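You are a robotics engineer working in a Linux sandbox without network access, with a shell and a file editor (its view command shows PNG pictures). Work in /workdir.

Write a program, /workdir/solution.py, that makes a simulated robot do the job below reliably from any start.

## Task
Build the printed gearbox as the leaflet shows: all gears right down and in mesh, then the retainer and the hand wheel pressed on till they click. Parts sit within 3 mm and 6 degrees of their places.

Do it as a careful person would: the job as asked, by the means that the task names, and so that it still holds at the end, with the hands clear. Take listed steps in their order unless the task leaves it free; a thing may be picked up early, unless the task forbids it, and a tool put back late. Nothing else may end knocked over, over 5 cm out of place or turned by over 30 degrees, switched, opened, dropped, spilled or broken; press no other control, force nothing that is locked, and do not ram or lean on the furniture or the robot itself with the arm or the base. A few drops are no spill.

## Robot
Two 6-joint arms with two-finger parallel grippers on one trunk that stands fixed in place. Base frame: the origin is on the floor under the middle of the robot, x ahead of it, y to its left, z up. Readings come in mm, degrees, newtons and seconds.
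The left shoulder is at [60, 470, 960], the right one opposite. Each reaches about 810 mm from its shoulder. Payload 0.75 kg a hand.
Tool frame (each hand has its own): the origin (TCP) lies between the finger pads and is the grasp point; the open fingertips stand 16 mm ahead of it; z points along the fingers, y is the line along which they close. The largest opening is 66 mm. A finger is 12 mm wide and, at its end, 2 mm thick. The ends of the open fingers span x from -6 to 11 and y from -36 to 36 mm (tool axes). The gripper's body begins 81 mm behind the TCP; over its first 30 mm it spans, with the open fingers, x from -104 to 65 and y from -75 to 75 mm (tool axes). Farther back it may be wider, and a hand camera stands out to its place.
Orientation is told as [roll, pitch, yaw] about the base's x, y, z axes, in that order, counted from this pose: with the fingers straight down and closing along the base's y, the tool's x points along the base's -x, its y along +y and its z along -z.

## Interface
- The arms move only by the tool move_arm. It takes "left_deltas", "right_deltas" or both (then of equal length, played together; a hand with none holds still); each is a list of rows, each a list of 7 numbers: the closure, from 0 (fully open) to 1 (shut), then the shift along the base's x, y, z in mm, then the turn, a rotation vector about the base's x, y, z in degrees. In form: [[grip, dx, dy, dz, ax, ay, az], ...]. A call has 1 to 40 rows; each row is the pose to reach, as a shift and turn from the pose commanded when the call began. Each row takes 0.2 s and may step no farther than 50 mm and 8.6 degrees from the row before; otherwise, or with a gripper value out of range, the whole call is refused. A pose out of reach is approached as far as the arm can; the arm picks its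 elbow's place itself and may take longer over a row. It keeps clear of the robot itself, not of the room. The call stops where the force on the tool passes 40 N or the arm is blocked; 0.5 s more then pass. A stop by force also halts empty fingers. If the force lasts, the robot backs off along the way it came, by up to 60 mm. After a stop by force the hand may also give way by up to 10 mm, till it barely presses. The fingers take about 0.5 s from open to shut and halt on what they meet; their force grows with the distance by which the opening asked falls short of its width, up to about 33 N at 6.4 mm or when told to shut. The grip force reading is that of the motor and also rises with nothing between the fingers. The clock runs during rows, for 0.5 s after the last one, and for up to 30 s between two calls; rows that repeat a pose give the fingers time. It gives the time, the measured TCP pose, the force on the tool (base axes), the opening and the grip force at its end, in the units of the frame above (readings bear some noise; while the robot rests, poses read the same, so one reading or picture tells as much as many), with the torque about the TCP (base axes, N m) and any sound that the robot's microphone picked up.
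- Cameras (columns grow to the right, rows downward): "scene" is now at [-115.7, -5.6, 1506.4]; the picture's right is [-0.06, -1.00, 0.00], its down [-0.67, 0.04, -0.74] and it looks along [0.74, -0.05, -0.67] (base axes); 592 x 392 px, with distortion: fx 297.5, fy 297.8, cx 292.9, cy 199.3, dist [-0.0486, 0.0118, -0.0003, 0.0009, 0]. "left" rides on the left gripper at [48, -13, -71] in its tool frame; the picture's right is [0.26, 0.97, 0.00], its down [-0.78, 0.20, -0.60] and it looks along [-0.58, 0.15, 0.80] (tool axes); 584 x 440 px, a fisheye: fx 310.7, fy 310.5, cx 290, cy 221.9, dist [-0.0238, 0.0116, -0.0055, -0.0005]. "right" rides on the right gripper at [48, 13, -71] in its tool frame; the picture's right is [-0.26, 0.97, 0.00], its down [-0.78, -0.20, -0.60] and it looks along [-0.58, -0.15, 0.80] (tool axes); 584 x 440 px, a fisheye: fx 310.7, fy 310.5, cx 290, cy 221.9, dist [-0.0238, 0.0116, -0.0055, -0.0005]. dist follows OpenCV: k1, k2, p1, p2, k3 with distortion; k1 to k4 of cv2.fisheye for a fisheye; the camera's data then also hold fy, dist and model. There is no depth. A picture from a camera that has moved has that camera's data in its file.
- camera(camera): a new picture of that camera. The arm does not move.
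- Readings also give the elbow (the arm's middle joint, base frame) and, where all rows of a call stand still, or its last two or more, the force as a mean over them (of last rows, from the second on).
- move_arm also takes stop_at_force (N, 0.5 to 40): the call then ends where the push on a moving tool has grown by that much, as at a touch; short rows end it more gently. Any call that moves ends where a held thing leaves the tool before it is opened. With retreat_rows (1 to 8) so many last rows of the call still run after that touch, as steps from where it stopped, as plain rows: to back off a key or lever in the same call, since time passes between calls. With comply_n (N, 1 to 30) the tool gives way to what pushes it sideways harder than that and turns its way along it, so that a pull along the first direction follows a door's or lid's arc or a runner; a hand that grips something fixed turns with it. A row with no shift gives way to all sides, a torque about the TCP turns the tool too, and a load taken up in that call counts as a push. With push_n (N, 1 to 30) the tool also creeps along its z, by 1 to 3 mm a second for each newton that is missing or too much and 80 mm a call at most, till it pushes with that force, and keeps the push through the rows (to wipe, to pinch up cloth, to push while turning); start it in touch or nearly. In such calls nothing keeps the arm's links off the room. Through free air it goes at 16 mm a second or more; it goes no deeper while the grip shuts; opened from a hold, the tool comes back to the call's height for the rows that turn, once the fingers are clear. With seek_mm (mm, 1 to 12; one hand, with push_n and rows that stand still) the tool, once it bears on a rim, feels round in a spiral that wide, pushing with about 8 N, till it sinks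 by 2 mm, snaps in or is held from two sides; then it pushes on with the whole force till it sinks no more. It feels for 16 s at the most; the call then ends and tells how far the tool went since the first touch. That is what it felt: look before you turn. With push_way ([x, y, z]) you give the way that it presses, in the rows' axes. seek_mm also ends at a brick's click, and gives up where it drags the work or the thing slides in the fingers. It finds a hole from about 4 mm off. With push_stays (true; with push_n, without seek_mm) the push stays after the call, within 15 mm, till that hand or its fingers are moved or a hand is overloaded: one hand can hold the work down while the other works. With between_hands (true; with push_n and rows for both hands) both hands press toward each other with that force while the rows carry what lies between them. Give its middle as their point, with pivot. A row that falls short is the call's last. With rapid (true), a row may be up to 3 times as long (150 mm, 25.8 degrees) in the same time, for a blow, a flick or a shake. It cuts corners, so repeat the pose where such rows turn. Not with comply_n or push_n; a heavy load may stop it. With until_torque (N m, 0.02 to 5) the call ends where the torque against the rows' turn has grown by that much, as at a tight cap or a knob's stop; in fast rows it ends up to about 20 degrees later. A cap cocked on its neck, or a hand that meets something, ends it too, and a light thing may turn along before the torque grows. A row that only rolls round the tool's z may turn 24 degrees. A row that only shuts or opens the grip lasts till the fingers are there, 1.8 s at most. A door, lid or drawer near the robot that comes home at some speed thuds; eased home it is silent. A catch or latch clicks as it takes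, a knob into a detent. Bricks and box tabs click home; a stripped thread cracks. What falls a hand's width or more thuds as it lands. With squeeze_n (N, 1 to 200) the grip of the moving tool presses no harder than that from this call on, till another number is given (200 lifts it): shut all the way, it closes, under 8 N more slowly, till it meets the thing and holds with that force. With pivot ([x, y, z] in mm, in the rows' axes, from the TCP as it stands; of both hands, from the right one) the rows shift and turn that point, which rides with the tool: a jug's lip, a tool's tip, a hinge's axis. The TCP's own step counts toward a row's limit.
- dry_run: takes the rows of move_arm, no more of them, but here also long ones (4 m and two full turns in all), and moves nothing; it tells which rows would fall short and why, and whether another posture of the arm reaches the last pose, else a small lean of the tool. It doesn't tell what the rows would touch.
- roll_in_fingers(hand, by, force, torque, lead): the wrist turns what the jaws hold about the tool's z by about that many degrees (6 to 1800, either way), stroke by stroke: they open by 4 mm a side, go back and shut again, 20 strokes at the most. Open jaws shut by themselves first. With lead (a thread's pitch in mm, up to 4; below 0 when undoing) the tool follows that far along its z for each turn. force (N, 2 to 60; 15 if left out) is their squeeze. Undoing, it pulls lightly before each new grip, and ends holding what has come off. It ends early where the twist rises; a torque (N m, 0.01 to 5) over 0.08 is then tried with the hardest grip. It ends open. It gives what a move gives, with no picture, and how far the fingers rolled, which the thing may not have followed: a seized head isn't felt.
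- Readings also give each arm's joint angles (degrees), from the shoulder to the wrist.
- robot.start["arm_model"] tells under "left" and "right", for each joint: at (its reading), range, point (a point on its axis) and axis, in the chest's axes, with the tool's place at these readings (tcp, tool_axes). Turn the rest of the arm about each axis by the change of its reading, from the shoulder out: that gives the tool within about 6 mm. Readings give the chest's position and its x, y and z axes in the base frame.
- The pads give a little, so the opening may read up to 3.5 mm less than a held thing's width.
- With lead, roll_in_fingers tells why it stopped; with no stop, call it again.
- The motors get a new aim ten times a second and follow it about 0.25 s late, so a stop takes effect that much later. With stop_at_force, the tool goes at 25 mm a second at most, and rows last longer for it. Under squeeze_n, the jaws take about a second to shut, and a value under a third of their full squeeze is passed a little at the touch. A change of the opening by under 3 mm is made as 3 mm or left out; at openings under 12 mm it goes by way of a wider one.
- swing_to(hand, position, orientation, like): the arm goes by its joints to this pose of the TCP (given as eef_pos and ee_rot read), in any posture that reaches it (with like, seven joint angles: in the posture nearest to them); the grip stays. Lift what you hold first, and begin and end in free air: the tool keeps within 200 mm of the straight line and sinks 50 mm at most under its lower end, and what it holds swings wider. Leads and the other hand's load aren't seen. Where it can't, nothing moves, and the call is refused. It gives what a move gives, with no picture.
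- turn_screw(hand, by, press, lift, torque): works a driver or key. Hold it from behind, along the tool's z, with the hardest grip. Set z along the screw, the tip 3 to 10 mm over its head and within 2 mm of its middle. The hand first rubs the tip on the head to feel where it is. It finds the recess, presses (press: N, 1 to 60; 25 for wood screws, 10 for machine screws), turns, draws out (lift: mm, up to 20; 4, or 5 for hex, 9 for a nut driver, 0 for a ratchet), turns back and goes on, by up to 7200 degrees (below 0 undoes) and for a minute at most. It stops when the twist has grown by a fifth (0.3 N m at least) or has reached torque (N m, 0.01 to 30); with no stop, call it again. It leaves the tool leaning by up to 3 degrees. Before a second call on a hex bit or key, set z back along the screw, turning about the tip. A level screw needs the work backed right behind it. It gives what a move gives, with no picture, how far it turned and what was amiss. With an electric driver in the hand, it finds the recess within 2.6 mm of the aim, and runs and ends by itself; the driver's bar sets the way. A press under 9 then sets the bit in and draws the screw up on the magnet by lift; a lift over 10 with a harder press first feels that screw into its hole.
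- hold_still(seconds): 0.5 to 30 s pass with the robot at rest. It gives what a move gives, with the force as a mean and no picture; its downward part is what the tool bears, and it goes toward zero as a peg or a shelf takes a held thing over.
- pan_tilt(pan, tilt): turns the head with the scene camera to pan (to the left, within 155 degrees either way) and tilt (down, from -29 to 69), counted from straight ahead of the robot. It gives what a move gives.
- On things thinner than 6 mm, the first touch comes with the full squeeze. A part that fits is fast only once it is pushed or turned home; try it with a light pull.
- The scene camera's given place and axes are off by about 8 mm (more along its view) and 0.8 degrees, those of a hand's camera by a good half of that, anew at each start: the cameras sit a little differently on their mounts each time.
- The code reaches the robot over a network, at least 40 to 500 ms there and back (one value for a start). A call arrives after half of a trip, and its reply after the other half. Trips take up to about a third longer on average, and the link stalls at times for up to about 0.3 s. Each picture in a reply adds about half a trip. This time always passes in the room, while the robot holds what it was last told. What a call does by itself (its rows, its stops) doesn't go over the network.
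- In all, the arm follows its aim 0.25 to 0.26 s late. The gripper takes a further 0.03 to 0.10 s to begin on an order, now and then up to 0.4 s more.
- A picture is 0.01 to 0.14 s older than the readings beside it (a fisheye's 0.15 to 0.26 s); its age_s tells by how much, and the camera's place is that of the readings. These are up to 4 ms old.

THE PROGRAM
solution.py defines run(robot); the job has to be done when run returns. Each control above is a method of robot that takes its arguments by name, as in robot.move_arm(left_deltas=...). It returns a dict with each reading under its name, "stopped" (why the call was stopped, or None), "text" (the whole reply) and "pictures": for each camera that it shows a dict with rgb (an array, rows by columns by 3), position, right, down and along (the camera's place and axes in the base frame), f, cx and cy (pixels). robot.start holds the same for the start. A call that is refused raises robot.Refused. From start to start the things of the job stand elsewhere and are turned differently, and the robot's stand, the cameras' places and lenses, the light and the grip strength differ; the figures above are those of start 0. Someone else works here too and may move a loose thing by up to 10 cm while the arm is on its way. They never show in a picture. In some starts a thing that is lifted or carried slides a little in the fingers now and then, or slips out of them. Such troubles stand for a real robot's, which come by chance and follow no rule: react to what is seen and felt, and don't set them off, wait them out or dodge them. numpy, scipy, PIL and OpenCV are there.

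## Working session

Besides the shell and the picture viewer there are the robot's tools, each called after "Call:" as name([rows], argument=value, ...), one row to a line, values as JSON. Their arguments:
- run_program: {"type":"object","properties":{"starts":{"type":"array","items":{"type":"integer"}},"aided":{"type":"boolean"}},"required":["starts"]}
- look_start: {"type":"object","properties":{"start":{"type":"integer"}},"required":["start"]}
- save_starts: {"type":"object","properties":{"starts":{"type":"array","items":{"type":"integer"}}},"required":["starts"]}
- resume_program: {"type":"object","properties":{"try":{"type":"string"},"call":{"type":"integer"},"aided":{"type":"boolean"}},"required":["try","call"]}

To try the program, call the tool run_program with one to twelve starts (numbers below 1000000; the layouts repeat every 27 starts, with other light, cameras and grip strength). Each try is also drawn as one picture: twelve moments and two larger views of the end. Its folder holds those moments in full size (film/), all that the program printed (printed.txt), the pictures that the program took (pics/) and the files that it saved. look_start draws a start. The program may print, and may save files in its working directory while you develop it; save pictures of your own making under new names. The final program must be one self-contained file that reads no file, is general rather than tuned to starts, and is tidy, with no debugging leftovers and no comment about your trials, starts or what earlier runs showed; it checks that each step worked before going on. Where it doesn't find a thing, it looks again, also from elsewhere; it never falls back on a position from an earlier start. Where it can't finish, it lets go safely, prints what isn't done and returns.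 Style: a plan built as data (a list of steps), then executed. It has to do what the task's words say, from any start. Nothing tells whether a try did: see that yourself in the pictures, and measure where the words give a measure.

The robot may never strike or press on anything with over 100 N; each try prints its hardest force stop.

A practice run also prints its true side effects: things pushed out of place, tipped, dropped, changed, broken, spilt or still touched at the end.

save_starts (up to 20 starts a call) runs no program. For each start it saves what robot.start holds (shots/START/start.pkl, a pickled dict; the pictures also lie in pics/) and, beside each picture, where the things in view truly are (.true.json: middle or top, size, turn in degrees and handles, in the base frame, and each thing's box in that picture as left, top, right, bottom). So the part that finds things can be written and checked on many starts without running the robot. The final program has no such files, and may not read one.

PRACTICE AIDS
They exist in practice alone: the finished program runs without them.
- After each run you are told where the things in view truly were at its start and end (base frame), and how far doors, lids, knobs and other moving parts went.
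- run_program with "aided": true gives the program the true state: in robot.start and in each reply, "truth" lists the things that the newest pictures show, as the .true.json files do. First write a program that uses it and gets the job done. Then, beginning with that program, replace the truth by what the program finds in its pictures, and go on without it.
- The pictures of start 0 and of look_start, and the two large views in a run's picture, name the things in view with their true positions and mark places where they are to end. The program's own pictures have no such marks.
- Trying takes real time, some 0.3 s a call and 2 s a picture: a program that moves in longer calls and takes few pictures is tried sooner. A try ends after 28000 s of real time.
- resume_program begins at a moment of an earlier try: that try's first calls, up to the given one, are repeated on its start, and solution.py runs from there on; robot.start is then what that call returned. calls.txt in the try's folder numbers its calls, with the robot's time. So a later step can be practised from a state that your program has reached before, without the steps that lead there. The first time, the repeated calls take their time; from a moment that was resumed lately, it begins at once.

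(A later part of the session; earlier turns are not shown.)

```bash
cd /workdir; cat src/e_find.py src/f_arm.py
```

```text
# ---------------------------------------------------------------- finding parts


def ramp(value, low, high):
    return np.clip((value - low) / (high - low), 0, 1)


def white_of(view):
    """The colour of the picture's light grey things."""
    pixels = view.smooth[::4, ::4].reshape(-1, 3)
    pixels = pixels[pixels.min(1) > 0.68 * pixels.max(1)]
    pixels = pixels[pixels.mean(1) >= min(90, np.median(pixels.mean(1)))]
    return np.median(pixels, axis=0)


def colour_maps(view, white):
    """For each colour of the kit, how much each pixel looks like it, from 0 to 1."""
    r, g, b = np.moveaxis(view.smooth / white + 0.03, 2, 0)
    top = np.maximum(np.maximum(r, g), b)
    warmth = (r - b) / top
    plain = ramp(top - np.minimum(np.minimum(r, g), b), 0.30 * top + 0.01, 0.17 * top)
    teal = ramp((g - r) / top, 0.15, 0.35) * ramp(top, 0.05, 0.1)
    near_teal = cv2.dilate(ramp(cv2.blur(teal, (3, 3)), 0.4, 0.8), cv2.getStructuringElement(cv2.MORPH_ELLIPSE, (19, 19)))
    return {
        "teal": np.maximum(teal, near_teal * ramp(top, 0.16, 0.11) * ramp(r / top, 1.05, 0.85)),
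        "orange": ramp(g / r, 0.68, 0.58) * ramp(warmth, 0.45, 0.6) * ramp(top, 0.1, 0.2),
        "yellow": ramp((g - b) / top, 0.34, 0.48) * ramp(g / r, 0.56, 0.66) * ramp(g / r, 1.15, 1.0) * ramp(top, 0.1, 0.2),
        "black": np.maximum(ramp(top, 0.33, 0.22), plain * ramp(top, 0.62, 0.5)) * ramp((g - r) / top, 0.3, 0.15) * (1 - near_teal),
        "white": plain * ramp(top, 0.35, 0.55),
        "grey": plain * ramp(top, 0.25, 0.4),
    }


def attitudes(shape, tilts=()):
    """Rotations of a shape: upright, and tilted by these angles in every direction."""
    spins = np.arange(0, shape.period, 7.5) if shape.period > 30 else [0]
    result = [turn(z=spin) for spin in spins]
    for tilt in tilts:
        ways = np.linspace(0, 360, int(20 * np.sin(np.radians(tilt)) + 1.5), endpoint=False)
        result += [turn(*direction(way) * tilt) @ turn(z=spin) for way in ways for spin in spins]
    return result


def match_outline(view, likeness, shape, centre, rotations, search):
    """The rotations with the place near the centre where the shape best covers its colour, best first."""
    eye = view.pose[:3, 3]
    far = np.linalg.norm(centre - eye)
    axes = swing(UP, centre - eye)
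    scale, own, spare = 1.6, int(shape.radius / 1.6 * 1.25) + 4, int(search / 1.6)
    grid = np.arange(-own - spare, own + spare + 1) * scale
    patch = view.sample(likeness, view.pixel(centre + grid[None, :, None] * axes[:, 0] + grid[:, None, None] * axes[:, 1]))
    found = []
    for rot in rotations:
        local = (shape.skin - shape.middle) @ (rot.T @ axes)
        cells = np.clip(np.rint(local[:, :2] * far / (far + local[:, 2:]) / scale).astype(int), -own, own) + own
        inside = np.zeros((2 * own + 1, 2 * own + 1), np.float32)
        inside[cells[:, 1], cells[:, 0]] = 1
        inside = cv2.morphologyEx(inside, cv2.MORPH_CLOSE, np.ones((2, 2)), anchor=(0, 0))[:-1, :-1]
        inside = np.pad(inside, ((1, 0), (1, 0)))
        halo = cv2.dilate(inside, np.ones((7, 7))) - inside
        _, score, _, best = cv2.minMaxLoc(cv2.matchTemplate(patch, inside / inside.sum() - halo / halo.sum(), cv2.TM_CCORR))
        found.append((score, rot, centre + axes[:, :2] @ (np.array(best) - spare) * scale))
    return sorted(found, key=lambda entry: -entry[0])


def colour_peaks(view, likeness, shape, level, near, within):
    """Places within reach of a point where a patch of the part's size stands out in its colour."""
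    scale = 3.0
    grid = np.arange(-within - shape.radius, within + shape.radius, scale)
    points = np.stack(np.broadcast_arrays(near[0] + grid[None], near[1] + grid[:, None], level + shape.middle[2] / 2), -1)
    seen_from_above = view.sample(likeness, view.pixel(points))
    best = np.zeros_like(seen_from_above)
    for rot in attitudes(shape):
        own = int(shape.radius / scale) + 5
        cells = np.rint((shape.skin @ rot.T)[:, :2] / scale).astype(int) + own
        inside = np.zeros((2 * own + 1, 2 * own + 1), np.float32)
        inside[cells[:, 1], cells[:, 0]] = 1
        halo = cv2.dilate(inside, np.ones((9, 9))) - cv2.dilate(inside, np.ones((3, 3)))
        best = np.maximum(best, cv2.filter2D(seen_from_above, -1, inside / inside.sum() - halo / halo.sum()))
    peaks = (best == cv2.dilate(best, np.ones((13, 13)))) & (best > 0.25) & (np.linalg.norm(points[..., :2] - near[:2], axis=-1) < within)
    return points[peaks][np.argsort(-best[peaks])]


def resting(view, shape, rot, middle, floor):
    """The pose, along the camera's ray through the part's middle, at which it rests on the floor."""
    eye, lowest = view.pose[:3, 3], ((shape.corners - shape.middle) @ rot.T)[:, 2].min()
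    for _ in range(2):
        middle = eye + (middle - eye) * (floor(middle) - lowest - eye[2]) / min(middle[2] - eye[2], -1.0)
    return frame(rot, middle - rot @ shape.middle)


def identify(view, likeness, shape, centre, floor, others=(), tilts=()):
    """The part near the centre with the pose that explains the picture best, and its score from 0 to 1."""
    rotations = attitudes(shape, tilts)
    centre = apply(resting(view, shape, np.eye(3), centre, floor), shape.middle)
    outlines = match_outline(view, likeness, shape, centre, rotations, 18)
    if outlines[0][0] < 0.35:
        return None, 0.0
    tried = [next(entry for entry in outlines if entry[1][2, 2] > 0.999)]
    for entry in outlines:
        if len(tried) < 6 and entry[0] > outlines[0][0] - 0.1 and all(np.abs(entry[1] - other[1]).max() > 0.2 for other in tried):
            tried.append(entry)
    pixels_per_mm = view.focal[0] / np.linalg.norm(centre - view.pose[:3, 3])
    reaches = np.maximum(np.array([2.5, 2, 1.5, 1, 0, 0]) * pixels_per_mm, 1.2)
    best, best_score = None, 0.0
    for score, rot, middle in tried:
        upright = rot[2, 2] > 0.999
        for spin in np.arange(3) * shape.period / 3 if shape.period <= 30 else [0]:
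            body = Body(shape, spun(resting(view, shape, rot, middle, floor), spin), (6, 6, 6, *[1 if upright else 8] * 2, 8))
            fit(view, [body, *others], None, reaches)
            total = (body.match + 0.5 * score) / 1.2 + 0.03 * upright
            if total > best_score:
                best, best_score = body, total
    return best, best_score


# ---------------------------------------------------------------- arms

UPPER_ARM, FOREARM, HAND = np.array([59.6, 0.0, 300.0]), 300.0, 199.7
FLANGE = np.array([[0, 0, 1.0], [0, 1, 0], [-1, 0, 0]])
FINGERS_DOWN = np.diag([-1.0, 1, -1])
JOINT_LOW = np.array([-120, -60, 24, -150, 12, -160.0])
JOINT_HIGH = np.array([120, 68.5, 150, 150, 118, 160.0])
SAG = np.array([0, 2.28, 1.9, 11.7, 7.5, 0])  # degrees that a joint sinks for each kg m that it carries
DRAG = np.array([0, 1.48, 1.0, 0, 0, 0])  # degrees that friction holds it back for each kg m
STICK = np.array([0.09, 0.08, 0.08, 0.12, 0.13, 0.13])  # degrees that it does so without a load
STIFFNESS = np.array([4.0, 5.2, 3.3, 2.0, 2.4, 1.0])  # N m for each degree that an aim leads its joint
WIDEST = 66.0


class Trouble(Exception):
    """A step did not work out."""


def chain(q, shoulder):
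    """The tool's pose at these joint angles, with each joint's axis and place."""
    links = [(2, q[0], 0), (1, q[1], UPPER_ARM), (1, q[2] - 90, [FOREARM, 0, 0]), (0, q[3], 0), (1, q[4], 0), (0, q[5], [HAND, 0, 0])]
    rot, at, axes, places = np.eye(3), shoulder, [], []
    for axis, angle, link in links:
        axes.append(rot[:, axis])
        places.append(at)
        rot = rot @ turn(*np.eye(3)[axis] * angle)
        at = at + rot @ (np.zeros(3) + link)
    return frame(rot @ FLANGE, at), np.array(axes), np.array(places)


def joints_for(poses, shoulder):
    """Joint angles that reach tool poses, with the elbow up and the wrist bent down."""
    x, y, z = np.moveaxis(poses[..., :3, 3] - HAND * poses[..., :3, 2] - shoulder, -1, 0)
    upper, far = np.linalg.norm(UPPER_ARM), np.sqrt(x * x + y * y + z * z)
    crank = np.arctan2(UPPER_ARM[0], UPPER_ARM[2])
    rise = np.arccos(np.clip((upper**2 + far**2 - FOREARM**2) / (2 * upper * far), -1, 1))
    bend = np.arccos(np.clip((upper**2 + FOREARM**2 - far**2) / (2 * upper * FOREARM), -1, 1))
    waist, lift, elbow = np.arctan2(y, x), np.arccos(z / far) - rise - crank, np.pi - bend + crank
    forearm = Rotation.from_euler("ZY", np.stack([waist, lift + elbow - np.pi / 2], -1).reshape(-1, 2)).as_matrix()
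    m = np.swapaxes(forearm.reshape(poses[..., :3, :3].shape), -1, -2) @ poses[..., :3, :3] @ FLANGE.T
    wrist = np.arctan2(m[..., 1, 0], -m[..., 2, 0]), np.arccos(np.clip(m[..., 0, 0], -1, 1)), np.arctan2(m[..., 0, 1], m[..., 0, 2])
    return np.degrees(np.stack([waist, lift, elbow, *wrist], -1))


def strain(q):
    """How awkward joint angles are: nothing in mid range, endless beyond the limits."""
    margin = np.minimum(q - JOINT_LOW, JOINT_HIGH - q)
    return np.where((margin > 0).all(-1), (np.maximum(1 - margin / 14, 0) ** 2).sum(-1) * 2, np.inf)


def jacobian(q, shoulder, point=None):
    """Shift of a point on the tool, and its turn, for one degree of each joint."""
    pose, axes, places = chain(q, shoulder)
    return np.c_[np.radians(np.cross(axes, (pose[:3, 3] if point is None else point) - places)), axes].T


def difference(to, start):
    return np.r_[to[:3, 3] - start[:3, 3], turn_vector(to[:3, :3] @ start[:3, :3].T)]


def leaning(heading, lean):
    """The tool's axes with the fingers leaning from straight down toward the heading."""
    return turn(z=heading) @ turn(y=-lean) @ FINGERS_DOWN


class Motors:
    """One arm as its motors read it. Aims lead the joints by as much as weight and friction hold them back."""

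    def __init__(self, robot, side):
        self.robot, self.side = robot, side
        self.shoulder = np.array(robot.start["chest position"]) + robot.start["arm_model"][side]["point"][1]
        self.signs = np.array([-1, 1, 1, -1, 1, -1]) if side == "left" else np.ones(6)
        self.clicked = False
        self.read(robot.start)
        self.aim, self.way = self.q.copy(), np.ones(6)
        self.bias = np.zeros((2, 6))  # what the lags have lately differed by, for joints going back and going on
        self.grip = float(np.clip(1 - self.opening / WIDEST, 0, 1))

    def read(self, reply):
        self.clicked |= bool(re.search(r"heard:.*(snap|click)", reply.get("text", "")))
        self.opening = reply[f"{self.side}_opening"]
        self.force = np.array(reply[f"{self.side}_wrist_force"], float)
        q = np.delete(reply[f"{self.side}_joint angles"], 2) * self.signs
        rot = Rotation.from_euler("xyz", reply[f"{self.side}_ee_rot"], degrees=True).as_matrix() @ FINGERS_DOWN
        miss = difference(frame(rot, reply[f"{self.side}_eef_pos"]), chain(q, self.shoulder)[0])
        weight = np.array([0.3, 0.3, 0.3, 0.7, 0.7, 0.7])
        rows = jacobian(q, self.shoulder) * weight[:, None]
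        self.q = q + np.linalg.solve(rows.T @ rows + np.eye(6), rows.T @ (miss * weight))

    def swing(self, q):
        """Goes by the joints, after which the commanded pose is known exactly."""
        pose = chain(q, self.shoulder)[0]
        angles = Rotation.from_matrix(pose[:3, :3] @ FINGERS_DOWN).as_euler("xyz", degrees=True)
        way = np.sign(q - self.q)
        self.read(self.robot.swing_to(hand=self.side, position=pose[:3, 3].tolist(), orientation=angles.tolist(),
                                      like=np.insert(q * self.signs, 2, 0).tolist()))
        self.aim, self.way = q.copy(), way

    def lag(self, q, way):
        """How far the aims lead joints that have moved this way (1, -1), or that carry no more than the arm (0)."""
        pose, axes, places = chain(q, self.shoulder)
        weights = ((0.3, places[2], 2), (0.3, places[4], 3), (0.6, pose[:3, 3] - 110 * pose[:3, 2], 6))
        load = sum(kg / 1000 * (np.cross(UP, at - places) * axes).sum(1) * (np.arange(6) < joints) for kg, at, joints in weights)
        return way * (STICK + DRAG * np.abs(load)) - SAG * load + self.bias[0] * (1 - way) / 2 + self.bias[1] * (1 + way) / 2

    def send(self, aims, grips=None):
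        """Moves through these joint aims; tells whether it got through."""
        aims = self._paced(aims)
        grips = np.full(len(aims), self.grip) if grips is None else np.clip(grips, 0, 1)
        for k in range(0, len(aims), 40):
            start = chain(self.aim, self.shoulder)[0]
            rows = [[float(v) for v in (g, *difference(chain(a, self.shoulder)[0], start))] for a, g in zip(aims[k : k + 40], grips[k:])]
            reply = self.robot.move_arm(**{f"{self.side}_deltas": rows})
            self.read(reply)
            self.aim, self.grip = np.array(aims[k : k + 40][-1]), rows[-1][0]
            if reply["stopped"] or "out of reach" in reply["text"]:
                self.relax()
            if reply["stopped"]:
                return False
        return True

    def _paced(self, aims):
        """Splits each step that is too long for one row."""
        paced, waiting = [self.aim], list(aims)[::-1]
        while waiting:
            gap = difference(chain(waiting[-1], self.shoulder)[0], chain(paced[-1], self.shoulder)[0])
            if np.linalg.norm(gap[:3]) < 46 and np.linalg.norm(gap[3:]) < 8:
                paced.append(waiting.pop())
            else:
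                waiting.append((paced[-1] + waiting[-1]) / 2)
        return paced[1:]

    def follow(self, path, speed=30.0, free=True):
        """Moves through a list of joint angles at this many mm a row, and comes to rest."""
        aims, last, lag = [], self.q, self.aim - self.q
        for number, goal in enumerate(path):
            step = goal - last
            gap = difference(chain(goal, self.shoulder)[0], chain(last, self.shoulder)[0])
            count = int(max(np.linalg.norm(gap[:3]) / speed, np.abs(step).max() / 7, np.linalg.norm(gap[3:]) / 5.5)) + 1
            shares = (np.arange(count) + 1) / count
            if number == len(path) - 1 and np.linalg.norm(gap[:3]) > 6:
                shares = np.r_[shares[:-1], 1 - 0.4 / count, 1 - 0.1 / count, 1]
            moves = np.abs(step) > 0.02
            self.way = np.where(moves, np.sign(step), self.way)
            lags = [np.where(moves, self.lag(last + step * share, self.way), lag) for share in shares]
            aims += [last + step * share + own for share, own in zip(shares, lags)]
            last, lag = goal, lags[-1]
        if not self.send(aims + aims[-1:] * 2):
            return False
        if free:
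            self.bias[(self.way > 0).astype(int), np.arange(6)] += np.clip(last - self.q, -0.5, 0.5) * (np.abs(step) > 1) * [0.1, 0.25, 0.1, 0.1, 0.1, 0.1]
        return True

    def relax(self):
        """Stops pressing on whatever the tool touches."""
        self.swing(self.q + self.lag(self.q, 0))

    def bear(self, force, point):
        """Changes the aims so that the tool presses at the point with this much more force."""
        torque = np.degrees(jacobian(self.q, self.shoulder, point)[:3].T @ force) / 1000
        return self.send([self.aim + torque / STIFFNESS * share for share in (0.5, 1, 1, 1)])

    def seek(self, force, width):
        """Lets the held part feel its way into what lies under it, and go down as far as it will."""
        self.read(self.robot.move_arm(**{f"{self.side}_deltas": [[self.grip, 0, 0, 0, 0, 0, 0]] * 5},
                                      push_n=force, seek_mm=width, push_way=[0, 0, -1]))
        self.relax()

    def set_opening(self, width, rows=3):
        grips = np.linspace(1 - self.opening / WIDEST, 1 - width / WIDEST, rows + 1)[1:]
        return self.send([self.aim] * (rows + 2), np.r_[grips, grips[-1], grips[-1]])


# ---------------------------------------------------------------- hands

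TIP = np.array([3.6, 0.0, 16.3])  # the middle of the fingertips, in the tool's frame
FINGER_OUTLINE = np.array([[(16.1, 17.2, -20), (8.6, 2.1, 16.3)], [(8.6, 0.1, 16.3), (-1.3, 0.1, 16.3)], [(-1.3, 0.1, 16.3), (-13.9, 3.5, -20)]])
FINGER_SOLIDS = [
    np.array([(x, y, 16.3) for x in (8.6, -1.3) for y in (0, 2.1)] + [(x, y, -35) for x in (19.2, -19.2) for y in (3.5, 23.4)]),
    block((-22, 27), (4, 27), (-62, -35)),
]
FINGERS = [Shape([solid * [1, sign, 1] for solid in FINGER_SOLIDS], spacing=50) for sign in (1, -1)]
HAND_BODY = Shape([block((-25, 25), (-75, 75), (-111, -62)), block((-104, 25), (-45, 45), (-150, -100)), block((-35, 35), (-35, 35), (-235, -150)),
                   mirrored((25, 36, -64), (56, 36, -64), (68, 36, -82), (68, 36, -115), (25, 36, -115))], spacing=50, cell=2)


@functools.cache
def hand_cloud(opening):
    """Points on the hand, in the tool's frame, and the margin that each needs."""
    fingers = [f.skin[(f.skin[:, 2] > -25) | (np.arange(len(f.skin)) % 3 == 0)] + [0, sign * opening / 2, 0] for f, sign in zip(FINGERS, (1, -1))]
    points = np.vstack([*fingers, HAND_BODY.skin])
    return points, np.interp(points[:, 2], [-70, -20], [5, 0])


def fit_mount(view, opening):
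    """The camera's pose in the tool's frame, from the outline of the fingers, and how sharply that shows."""
    ends = np.vstack([(FINGER_OUTLINE + [0, opening / 2, 0]) * [1, sign, 1] for sign in (1, -1)])
    points = ends[:, :1] + (ends[:, 1:] - ends[:, :1]) * np.linspace(0.1, 0.9, 12)[:, None]
    pixels = view.pixel(points)
    tangent = unit(pixels[:, -1:] - pixels[:, :1]) + 0 * pixels
    normal = tangent[..., ::-1] * [1, -1]
    normal *= np.sign(((pixels - pixels.reshape(2, -1, 2).mean(1).repeat(3, 0)[:, None]) * normal).sum(-1, keepdims=True))
    shade = np.log(cv2.GaussianBlur(view.rgb.max(2), (0, 0), 1.2) + 8)
    shifts = block(*[np.arange(-15, 15.1, 1.0)] * 3)
    tried, step = view.pixel(points[:, ::3].reshape(-1, 3) - shifts[:, None]), 2.5 * normal[:, ::3].reshape(-1, 2)
    contrast = np.minimum(view.sample(shade, tried + step) - view.sample(shade, tried - step), 0.7).mean(1)
    points, tangent, normal = points.reshape(-1, 3), tangent.reshape(-1, 2), normal.reshape(-1, 2)

    def mount(x):
        return shifted(view.pose, x[:3]) @ frame(turn(*x[3:]))

    def project(x):
        return view.project(apply(inverse(mount(x)), points))

    x = np.r_[shifts[contrast.argmax()], 0, 0, 0]
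    for reach in (4, 2, 1.5):
        offset, strength = nearest_edges(view, project(x), tangent, normal, reach)
        target = project(x) + normal * offset[:, None]
        x = least_squares(lambda x: np.r_[((project(x) - target) * normal).sum(1) * strength / 0.3, x / [6, 6, 6, 0.5, 0.5, 0.5]], x, loss="soft_l1").x
    return mount(x), float(np.mean(strength * (np.abs(offset) < 0.8)))


class Hand(Motors):
    """An arm as it truly stands, with its camera and what it holds."""

    def __init__(self, robot, side):
        super().__init__(robot, side)
        self.outward = 1 if side == "left" else -1
        self.mount = inverse(chain(self.q, self.shoulder)[0]) @ View(robot.start["pictures"][side]).pose
        self.offsets = np.zeros(6)  # true joint angles less their readings
        self.drift = np.eye(4)  # what the last sight of the base added to that
        self.white = None
        self.part, self.hold = None, None  # the held part and its pose in the tool's frame

    def tool_at(self, q):
        return self.drift @ chain(q + self.offsets, self.shoulder)[0]

    @property
    def tool(self):
        return self.tool_at(self.q)

    def solve(self, poses):
        return joints_for(inverse(self.drift) @ poses, self.shoulder) - self.offsets

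    @property
    def holds(self):
        return self.part is not None and self.opening > self.part.kind.width - 5

    def fingers(self):
        poses = [inverse(self.mount) @ frame(at=[0, sign * self.opening / 2, 0]) for sign in (1, -1)]
        return [Body(shape, pose, held=True) for shape, pose in zip(FINGERS, poses)]

    def look(self):
        view = View(self.robot.camera(camera=self.side)["pictures"][self.side], self.tool @ self.mount)
        view.fingers = self.fingers()
        if self.white is None:
            self.white = white_of(view)
        view.white = self.white
        return view

    def aiming(self, point, far, heading, lean):
        """The tool pose from which the camera sees the point clear of the fingers, this far away."""
        rot = leaning(heading, lean)
        return frame(rot, point - rot @ (self.mount[:3, 3] + far * self.mount[:3, :3] @ unit(np.array([0, -0.36, 1]))))

    def move(self, pose, speed=12.0, free=True):
        """Goes straight to the pose."""
        start = self.tool
        gap = difference(pose, start)
        count = int(np.linalg.norm(gap[:3]) / 25) + 1
        poses = np.array([frame(turn(*gap[3:] * share) @ start[:3, :3], start[:3, 3] + gap[:3] * share) for share in (np.arange(count) + 1) / count])
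        path = self.solve(poses)
        if np.abs(np.diff(np.vstack([self.q, path]), axis=0)).max() > 60 or path[:, 2].min() < 16 or path[:, 4].min() < 4:
            raise Trouble(f"the {self.side} arm can't reach")
        return self.follow(list(path), speed, free)

    def lower(self, pose, step=2.5):
        """Goes down to the pose a little at a time; where something holds the tool up, it stops pressing and tells False."""
        depth = max(self.tool[2, 3] - pose[2, 3], 0)
        for left in np.linspace(depth, 0, int(depth / step) + 2)[1:]:
            if not self.move(shifted(pose, UP * left), 3, False) or self.force[2] > 4.5 or self.tool[2, 3] - pose[2, 3] - left > 5:
                self.relax()
                return False
        return True

    def nudge(self, pose, point, speed=4.0, free=True):
        """A short move that brings the point right, and spares the shoulder a change of direction."""
        gap = difference(pose, self.tool)
        if np.linalg.norm(gap[:3]) > 15 or np.linalg.norm(gap[3:]) > 4:
            return self.move(pose, 2 * speed, free)
        gap[:3] = apply(pose @ inverse(self.tool), point) - point
        rows = jacobian(self.q + self.offsets, self.shoulder, apply(inverse(self.drift), point))

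        def step(weight, effort):
            weighted = rows * np.array(weight)[:, None]
            return np.linalg.solve(weighted.T @ weighted + np.diag(effort), weighted.T @ (gap * weight))

        change = step([3, 3, 2, 2, 2, 2], [0.02] * 6)
        if change[1] * self.way[1] < 0:
            spared = step([3, 3, 0.6, 1.5, 1.5, 1], [0.02, 1e6, 0.02, 0.02, 0.02, 0.02])
            miss = rows @ spared - gap
            if np.abs(miss[:2]).max() < 0.25 and abs(miss[2]) < 1.2 and np.abs(miss[3:]).max() < 0.7:
                change = spared
        return self.follow([self.q + change], speed, free)
```

```bash
cd /workdir; cat src/g_bench.py
```

```text
# ---------------------------------------------------------------- the bench


@dataclass(eq=False)
class Part(Body):
    kind: Kind = None
    seat: np.ndarray = None  # where on the base it has been put
    score: float = 0.0
    far: float = np.inf  # from how far away it was last measured

    @property
    def middle(self):
        return apply(self.pose, self.shape.middle)


def tilt_of(pose):
    return angle_between(pose[:3, 2], UP)


def yaw_of(pose):
    return bearing(swing(pose[:3, 2], UP) @ pose[:3, 0])


def colour_share(view, likeness, body, others=()):
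    """The share of the body in sight that has its colour, and the share of it that is in sight."""
    local = apply(body.local(view), body.shape.skin[:: len(body.shape.skin) // 400 + 1])
    pixels = view.project(local)
    free = view.shows(pixels) & ~view.hidden(local, [*view.fingers, *others])
    return (float(view.sample(likeness, pixels[free][None]).mean()) if free.any() else 0.0), float(free.mean())


class Bench:
    """What is known of the base, the board and the parts."""

    def __init__(self, base_pose):
        self.base = Body(BASE.shape, base_pose)
        self.board = Body(BOARD, base_pose)
        self.parts, self.last_seen = [], {}

    def loose(self, kind=None):
        return [p for p in self.parts if p.seat is None and kind in (None, p.kind)]

    def placed(self, kind=None):
        return [p for p in self.parts if p.seat is not None and kind in (None, p.kind)]

    def forget(self, part):
        if part in self.parts:
            self.parts.remove(part)
            self.last_seen[part.kind] = part.middle

    def floor(self, points, margin=0.0):
        on_board = (np.abs(apply(inverse(self.board.pose), points)[..., :2]) < BOARD_SIZE[:2] / 2 + margin).all(-1)
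        return self.board.pose[2, 3] - BOARD_SIZE[2] * ~on_board

    def support(self, point):
        on_base = np.linalg.norm((point - self.base.pose[:3, 3])[:2]) < 58
        return self.base.pose[2, 3] + PLATE if on_base else self.floor(point)

    def tilts(self, kind, point):
        """The tilts at which a part may lie here: more of them where the board's edge or a thing can prop it."""
        reach = kind.shape.radius + 8
        near = [b for b in [self.base, *self.parts] if getattr(b, "kind", None) is not kind]
        propped = self.floor(point, reach) != self.floor(point, -reach) or any(
            np.linalg.norm((apply(b.pose, b.shape.corners) - point)[:, :2], axis=1).min() < reach - 8 for b in near)
        return kind.rests + (() if not propped else (12, 24) if reach > 50 else (14, 28, 42, 65, 90))

    def seats(self, kind):
        """The free places of a kind, in the base's frame."""
        spots = [PIN_CIRCLE * direction(120 * k) for k in range(3)] if kind is PLANET else [np.zeros(3)]
        spots = [spot + UP * kind.seat for spot in spots]
        return [s for s in spots if all(np.linalg.norm(s - p.seat) > 10 for p in self.placed(kind))]

    def slide_base(self, pose):
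        """Notes that the base, with all that is on it, stands under this pose; gives the change."""
        change = frame(turn(z=yaw_of(pose)), [*pose[:2, 3], self.base.pose[2, 3]]) @ inverse(self.base.pose)
        for body in [self.base, *self.placed()]:
            body.pose = change @ body.pose
        return change

    def phase(self, kind):
        """The yaw, up to its symmetry, at which a part fits in with the others; None if any will do."""
        yaw = yaw_of(self.base.pose)
        if kind is PLANET and self.placed(SUN):
            return 2 * yaw + 15 - yaw_of(self.placed(SUN)[0].pose)
        if kind is RING:
            teeth = [direction(36 * (yaw + 5 + wrap(yaw_of(p.pose) - yaw, 30) / 3)) for p in self.placed(PLANET)]
            return bearing(np.sum(teeth, axis=0)) / 36
        return yaw if kind is RETAINER else None

    def likeness(self, view):
        """The colour maps of a picture, less the fingers, the placed parts and all that lies beyond the work."""
        pixels = np.stack(np.meshgrid(*[np.arange(1.5, n, 4) for n in view.size]), -1).reshape(-1, 2)
        spot = apply(inverse(self.board.pose), view.on_level(pixels, self.board.pose[2, 3] + 25))
        rays = view.ray(pixels) @ view.pose[:3, :3] * 1500
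        off = (spot[:, 0] > 170) | (spot[:, 0] < -340) | (np.abs(spot[:, 1]) > 400) | view.hidden(rays, view.fingers)
        grid = (-1, len(np.arange(1.5, view.size[0], 4)))

        def spread(mask):
            return cv2.resize(cv2.dilate(mask.reshape(grid).astype(np.float32), np.ones((2, 2))), view.size)

        maps, usable = colour_maps(view, view.white), 1 - spread(off)
        return {kind: maps[kind.colour] * usable * (1 - spread(view.hidden(rays, self.placed(kind)))) for kind in KINDS}

    def survey(self, view, kinds=KINDS):
        """Brings the loose parts of these kinds up to date with a picture."""
        maps, eye = self.likeness(view), view.pose[:3, 3]
        for kind in kinds:
            known, room, found = self.loose(kind), kind.count - len(self.placed(kind)), []
            for peak in colour_peaks(view, maps[kind], kind.shape, self.board.pose[2, 3], self.board.pose[:3, 3], 420)[: 2 * room + 1 if room else 0]:
                far = np.linalg.norm(peak - eye)
                same = next((p for p in known if np.linalg.norm((p.middle - peak)[:2]) < 30), None)
                if far > 480 or any(np.linalg.norm((p.middle - peak)[:2]) < 22 for p in found):
                    continue
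                if same and same.far < 0.85 * far and colour_share(view, maps[kind], same)[0] > 0.6:
                    continue
                others = [Body(p.shape, p.pose, used=False) for p in [self.base, *self.parts] if getattr(p, "kind", None) is not kind]
                body, score = identify(view, maps[kind], kind.shape, peak, self.support, others, self.tilts(kind, peak))
                score -= max(far - 250, 0) / 1000
                if body and far > 180 and tilt_of(body.pose) < 5:
                    body.pose = resting(view, kind.shape, body.pose[:3, :3], apply(body.pose, kind.shape.middle), self.support)
                if score > 0.5 and all(np.linalg.norm(p.pose[:3, 3] - body.pose[:3, 3]) > 20 for p in found):
                    found.append(Part(kind.shape, body.pose, kind=kind, score=score, far=far))
            for part in known:
                share, in_sight = colour_share(view, maps[kind], part, [p for p in self.parts if p.kind is not kind])
                gone = in_sight > 0.6 and share < 0.25 and np.linalg.norm(part.middle - eye) < 480
                if gone:
                    self.last_seen[kind] = part.middle
                elif all(np.linalg.norm(p.middle - part.middle) > 22 for p in found):
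                    part.score *= 0.98
                    found.append(part)
            found.sort(key=lambda p: -p.score)
            self.parts = [p for p in self.parts if p not in known] + found[:room]


class Room:
    """What a hand and its load have to keep clear of."""

    AMPLE = 14.0

    def __init__(self, bench, skip=None):
        self.bench = bench
        points = np.vstack([apply(b.pose, b.shape.skin) for b in [bench.base, *bench.parts] if b is not skip])
        self.tree, self.top = cKDTree(points), points[:, 2].max()

    def over_floor(self, points):
        """Height over the board or table; beside and behind the board, taller things are allowed for."""
        x, y, z = np.moveaxis(apply(inverse(self.bench.board.pose), points), -1, 0)
        beyond = np.minimum(np.maximum(310 - np.abs(y), z - 125), np.maximum(165 + 0.15 * z - x, z - 260))
        return np.minimum(points[..., 2] - self.bench.floor(points, 2) + 1.5, beyond)

    def gap(self, pose, cloud):
        points, margins = apply(pose, cloud[0]), cloud[1]
        low = points[:, 2] < self.top + self.AMPLE
        things = self.tree.query(points[low], distance_upper_bound=self.AMPLE + 5)[0] - margins[low]
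        return min((self.over_floor(points) - margins).min(), things.min(initial=self.AMPLE))


# ---------------------------------------------------------------- planning a move

HEADINGS = np.arange(0, 360, 5.0)
LEANS = np.arange(-85, 86, 5.0)
LEAST_GAP = 2.5
RELEASE = 7.0  # how much wider than a part the fingers open to let it go


@dataclass(eq=False)
class Move:
    """How a hand takes a part and where it lets go of it."""

    cost: float
    hand: Hand
    part: Part
    hold: np.ndarray  # the part's pose in the tool's frame
    opening: float
    goal: np.ndarray
    seat: np.ndarray  # the goal's place on the base; None if the part is only set down, to be taken anew
    drop: float  # how far short of its goal it has to be let go

    @property
    def grasp(self):
        return self.part.pose @ inverse(self.hold)

    @property
    def home(self):
        return self.seat is not None


@functools.cache
def grasps(kind):
    """Tool poses in the part's frame, by heading and by style (lean and side), and each style's lean."""
    styles = [(lean, side) for lean in LEANS for side in ((1, -1) if kind.grip_radius else (0,))]
    poses = []
    for lean, side in styles:
        slope = np.sin(np.radians(lean))
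        tip = np.array([kind.grip_depth * slope * min(1, 45 / max(abs(lean), 1)), side * kind.grip_radius, kind.grip_floor + 5 * abs(slope)])
        poses.append(frame(leaning(0, lean), tip - leaning(0, lean) @ TIP))
    return np.array([frame(turn(z=h)) @ np.array(poses) for h in HEADINGS]), np.array([lean for lean, _ in styles])


def before(grasp):
    """Where a hand waits and looks before it goes in to this grasp."""
    result = grasp.copy()
    closing = grasp[..., :3, 1]
    result[..., :3, 3] += 26 * unit(UP - closing * closing[..., 2:]) - 18 * grasp[..., :3, 2]
    return result


def crowding(gap):
    return np.inf if gap < LEAST_GAP else 1.5 * max(0.0, 1 - (gap - LEAST_GAP) / 7) ** 2


class Planner:
    """Chooses the hand, the grasp and, where one grasp won't do, a spot to set the part down."""

    HULL = np.vstack([HAND_BODY.corners, FINGER_SOLIDS[0][:4]])

    def __init__(self, bench, hands):
        self.bench, self.hands = bench, hands

    def reach_costs(self, hand, room, tools, others):
        costs = np.maximum(strain(hand.solve(tools)), strain(hand.solve(others)))
        corners = tools[..., None, :3, 3] + self.HULL @ np.swapaxes(tools[..., :3, :3], -1, -2)
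        return np.where(room.over_floor(corners).min(-1) > 2, costs, np.inf)

    def place_costs(self, hand, room, tools, kind, home):
        return self.reach_costs(hand, room, tools, shifted(tools, UP * (kind.entry - kind.seat + 13 if home else 25)))

    @staticmethod
    def pick_crowding(room, part, tool):
        """What it costs to bring the fingers round the part, and how far to open them for it."""
        options = []
        for spare, cost in ((22, 0), (14, 0.3), (8, 0.9)):
            cloud = hand_cloud(part.kind.width + spare)
            own = (part.shape.tree.query(apply(inverse(part.pose) @ tool, cloud[0]), distance_upper_bound=8)[0] - cloud[1]).min()
            gap = min(room.gap(tool, cloud), room.gap(before(tool), cloud)) if own > 0.8 else 0
            options.append((cost + crowding(gap), part.kind.width + spare))
            if options[-1][0] < cost + 0.3:
                break
        return min(options)

    @staticmethod
    def place_crowding(hand, room, tool, kind, home):
        """What it costs to take the fingers down to the place, and how far short of it they have to let go."""
        camera, tip = apply(shifted(tool, UP * (kind.entry - kind.seat)), np.array([hand.mount[:3, 3], TIP]))
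        blind = home and room.tree.query(np.linspace(camera, tip, 20)[:16], distance_upper_bound=6)[0].min() < 6
        for drop in (0, 4, 8, 12, 16, 20) if home and kind is PLANET else (0,):
            gap = Room.AMPLE
            for rise, spare in ((0, 0), (0, RELEASE), (8, 0), (16, 0), (30, 0)):
                if gap > LEAST_GAP:
                    gap = min(gap, room.gap(shifted(tool, UP * (drop + rise)), hand_cloud(kind.width + spare)) + spare / 3)
            if gap > LEAST_GAP:
                break
        return crowding(gap) + drop / 8 + 1.5 * blind, drop

    def best(self, hand, part, spot, seat, limit=np.inf):
        """The best move of this part to this spot with one grasp, if there is one that costs less than the limit."""
        kind, room, home = part.kind, Room(self.bench, part), seat is not None
        poses, leans = grasps(kind)
        phase = self.bench.phase(kind) if home else None
        picks, places = spun(part.pose, -(phase or 0)) @ poses, frame(at=spot) @ poses
        pick_cost = self.reach_costs(hand, room, picks, before(picks)) + 3 * picks[..., 2, 1] ** 2
        pick_cost += np.minimum(np.abs(hand.solve(before(picks)) - hand.q).max(-1), 40) / 100
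        place_cost = self.place_costs(hand, room, places, kind, home)
        place_cost += ((np.abs(leans) - 33) / 30) ** 2 + np.where(leans >= 15, 0, np.inf if home else 0.5)
        index = np.arange(len(HEADINGS))
        turns = (index[None] - index[:, None]) * 5
        pair_cost = np.where(turns % (5 if phase is None else kind.shape.period) == 0, np.abs(wrap(turns)) / 400, np.inf)
        total = pick_cost[:, None] + place_cost[None] + pair_cost[..., None]
        openings, drops = {}, {}
        while True:
            k, h, style = np.unravel_index(total.argmin(), total.shape)
            if not total[k, h, style] < limit:
                return None
            if (h, style) not in drops:
                cost, drops[h, style] = self.place_crowding(hand, room, places[h, style], kind, home)
                total[:, h, style] += cost
            elif (k, style) not in openings:
                cost, openings[k, style] = self.pick_crowding(room, part, picks[k, style])
                total[k, :, style] += cost
            else:
                hold = inverse(picks[k, style]) @ part.pose
                return Move(total[k, h, style], hand, part, hold, openings[k, style], places[h, style] @ hold, seat, drops[h, style])

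    def direct(self, parts, seat, limit=np.inf):
        best = None
        for hand, part in itertools.product(self.hands, parts):
            best = self.best(hand, part, apply(self.bench.base.pose, seat), seat, best.cost if best else limit) or best
        return best

    def free_spots(self, part, near):
        """Level spots with room all round for a part, the nearest to a point first."""
        bench, radius = self.bench, np.linalg.norm(part.shape.skin[:, :2], axis=1).max()
        spots = apply(bench.board.pose, block(np.arange(-200, 100, 25.0), np.arange(-225, 226, 25.0), [0]))
        spots[:, 2] = bench.floor(spots)
        level = bench.floor(spots, radius + 10) == bench.floor(spots, -radius - 6)
        things = cKDTree(Room(bench, part).tree.data[:, :2])
        spots = spots[level & (things.query(spots[:, :2])[0] > radius + 22)]
        return spots[np.argsort(np.linalg.norm(spots - near, axis=1))]

    def by_way_of(self, part, seat, limit=np.inf):
        """The best move of a part to a spot from which one more grasp takes it home."""
        best, good = None, 0
        for spot in self.free_spots(part, self.bench.base.pose[:3, 3]):
            for hand in self.hands:
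                move = self.best(hand, part, spot, None, best.cost if best else limit)
                if move:
                    start, part.pose = part.pose, move.goal
                    onward = self.direct([part], seat, (best.cost if best else limit) - move.cost)
                    part.pose = start
                    if onward:
                        move.cost += onward.cost
                        best = move
            good += best is not None
            if good > 8:
                break
        return best

    def choose(self, kind, parts):
        """The next move for one of these parts, toward the free place that is hardest to reach."""
        shoulder = min((hand.shoulder for hand in self.hands), key=lambda s: np.linalg.norm(s - parts[0].middle))
        seat = max(self.bench.seats(kind), key=lambda s: np.linalg.norm(apply(self.bench.base.pose, s) - shoulder))
        best = self.direct(parts, seat)
        if best is None or best.cost > 6:
            for part in parts:
                best = self.by_way_of(part, seat, best.cost - 2.5 * best.home if best else np.inf) or best
        return best

    def put(self, hand, spot, seat, like=None):
        """The best move to this spot of what the hand holds, as it holds it, and turned about like this pose."""
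        kind, room, home = hand.part.kind, Room(self.bench, hand.part), seat is not None
        phase = self.bench.phase(kind) if home else None
        yaws = np.arange(0, 360, 2.5)
        goals = np.array([frame(turn(z=yaw + (phase or 0)), spot) for yaw in yaws])
        tools = goals @ inverse(hand.hold)
        costs = self.place_costs(hand, room, tools, kind, home)
        costs += np.abs(wrap(yaws + (phase or 0) - yaw_of(hand.tool @ hand.hold if like is None else like))) / 200
        if phase is not None:
            amiss = np.abs(wrap(yaws, kind.shape.period))
            costs += np.where(amiss <= kind.play, amiss / 15, np.inf)
        best = None
        for k in np.argsort(costs):
            if not costs[k] < (best.cost if best else np.inf):
                break
            cost, drop = self.place_crowding(hand, room, tools[k], kind, home)
            if costs[k] + cost < (best.cost if best else np.inf):
                best = Move(costs[k] + cost, hand, hand.part, hand.hold, hand.opening, goals[k], seat, drop)
        return best

    def put_aside(self, hand):
        """A move that stands the held part on a free spot near by."""
        for spot in self.free_spots(hand.part, hand.tool[:3, 3]):
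            move = self.put(hand, spot, None)
            if move and move.cost < 3:
                return move
        return None
```

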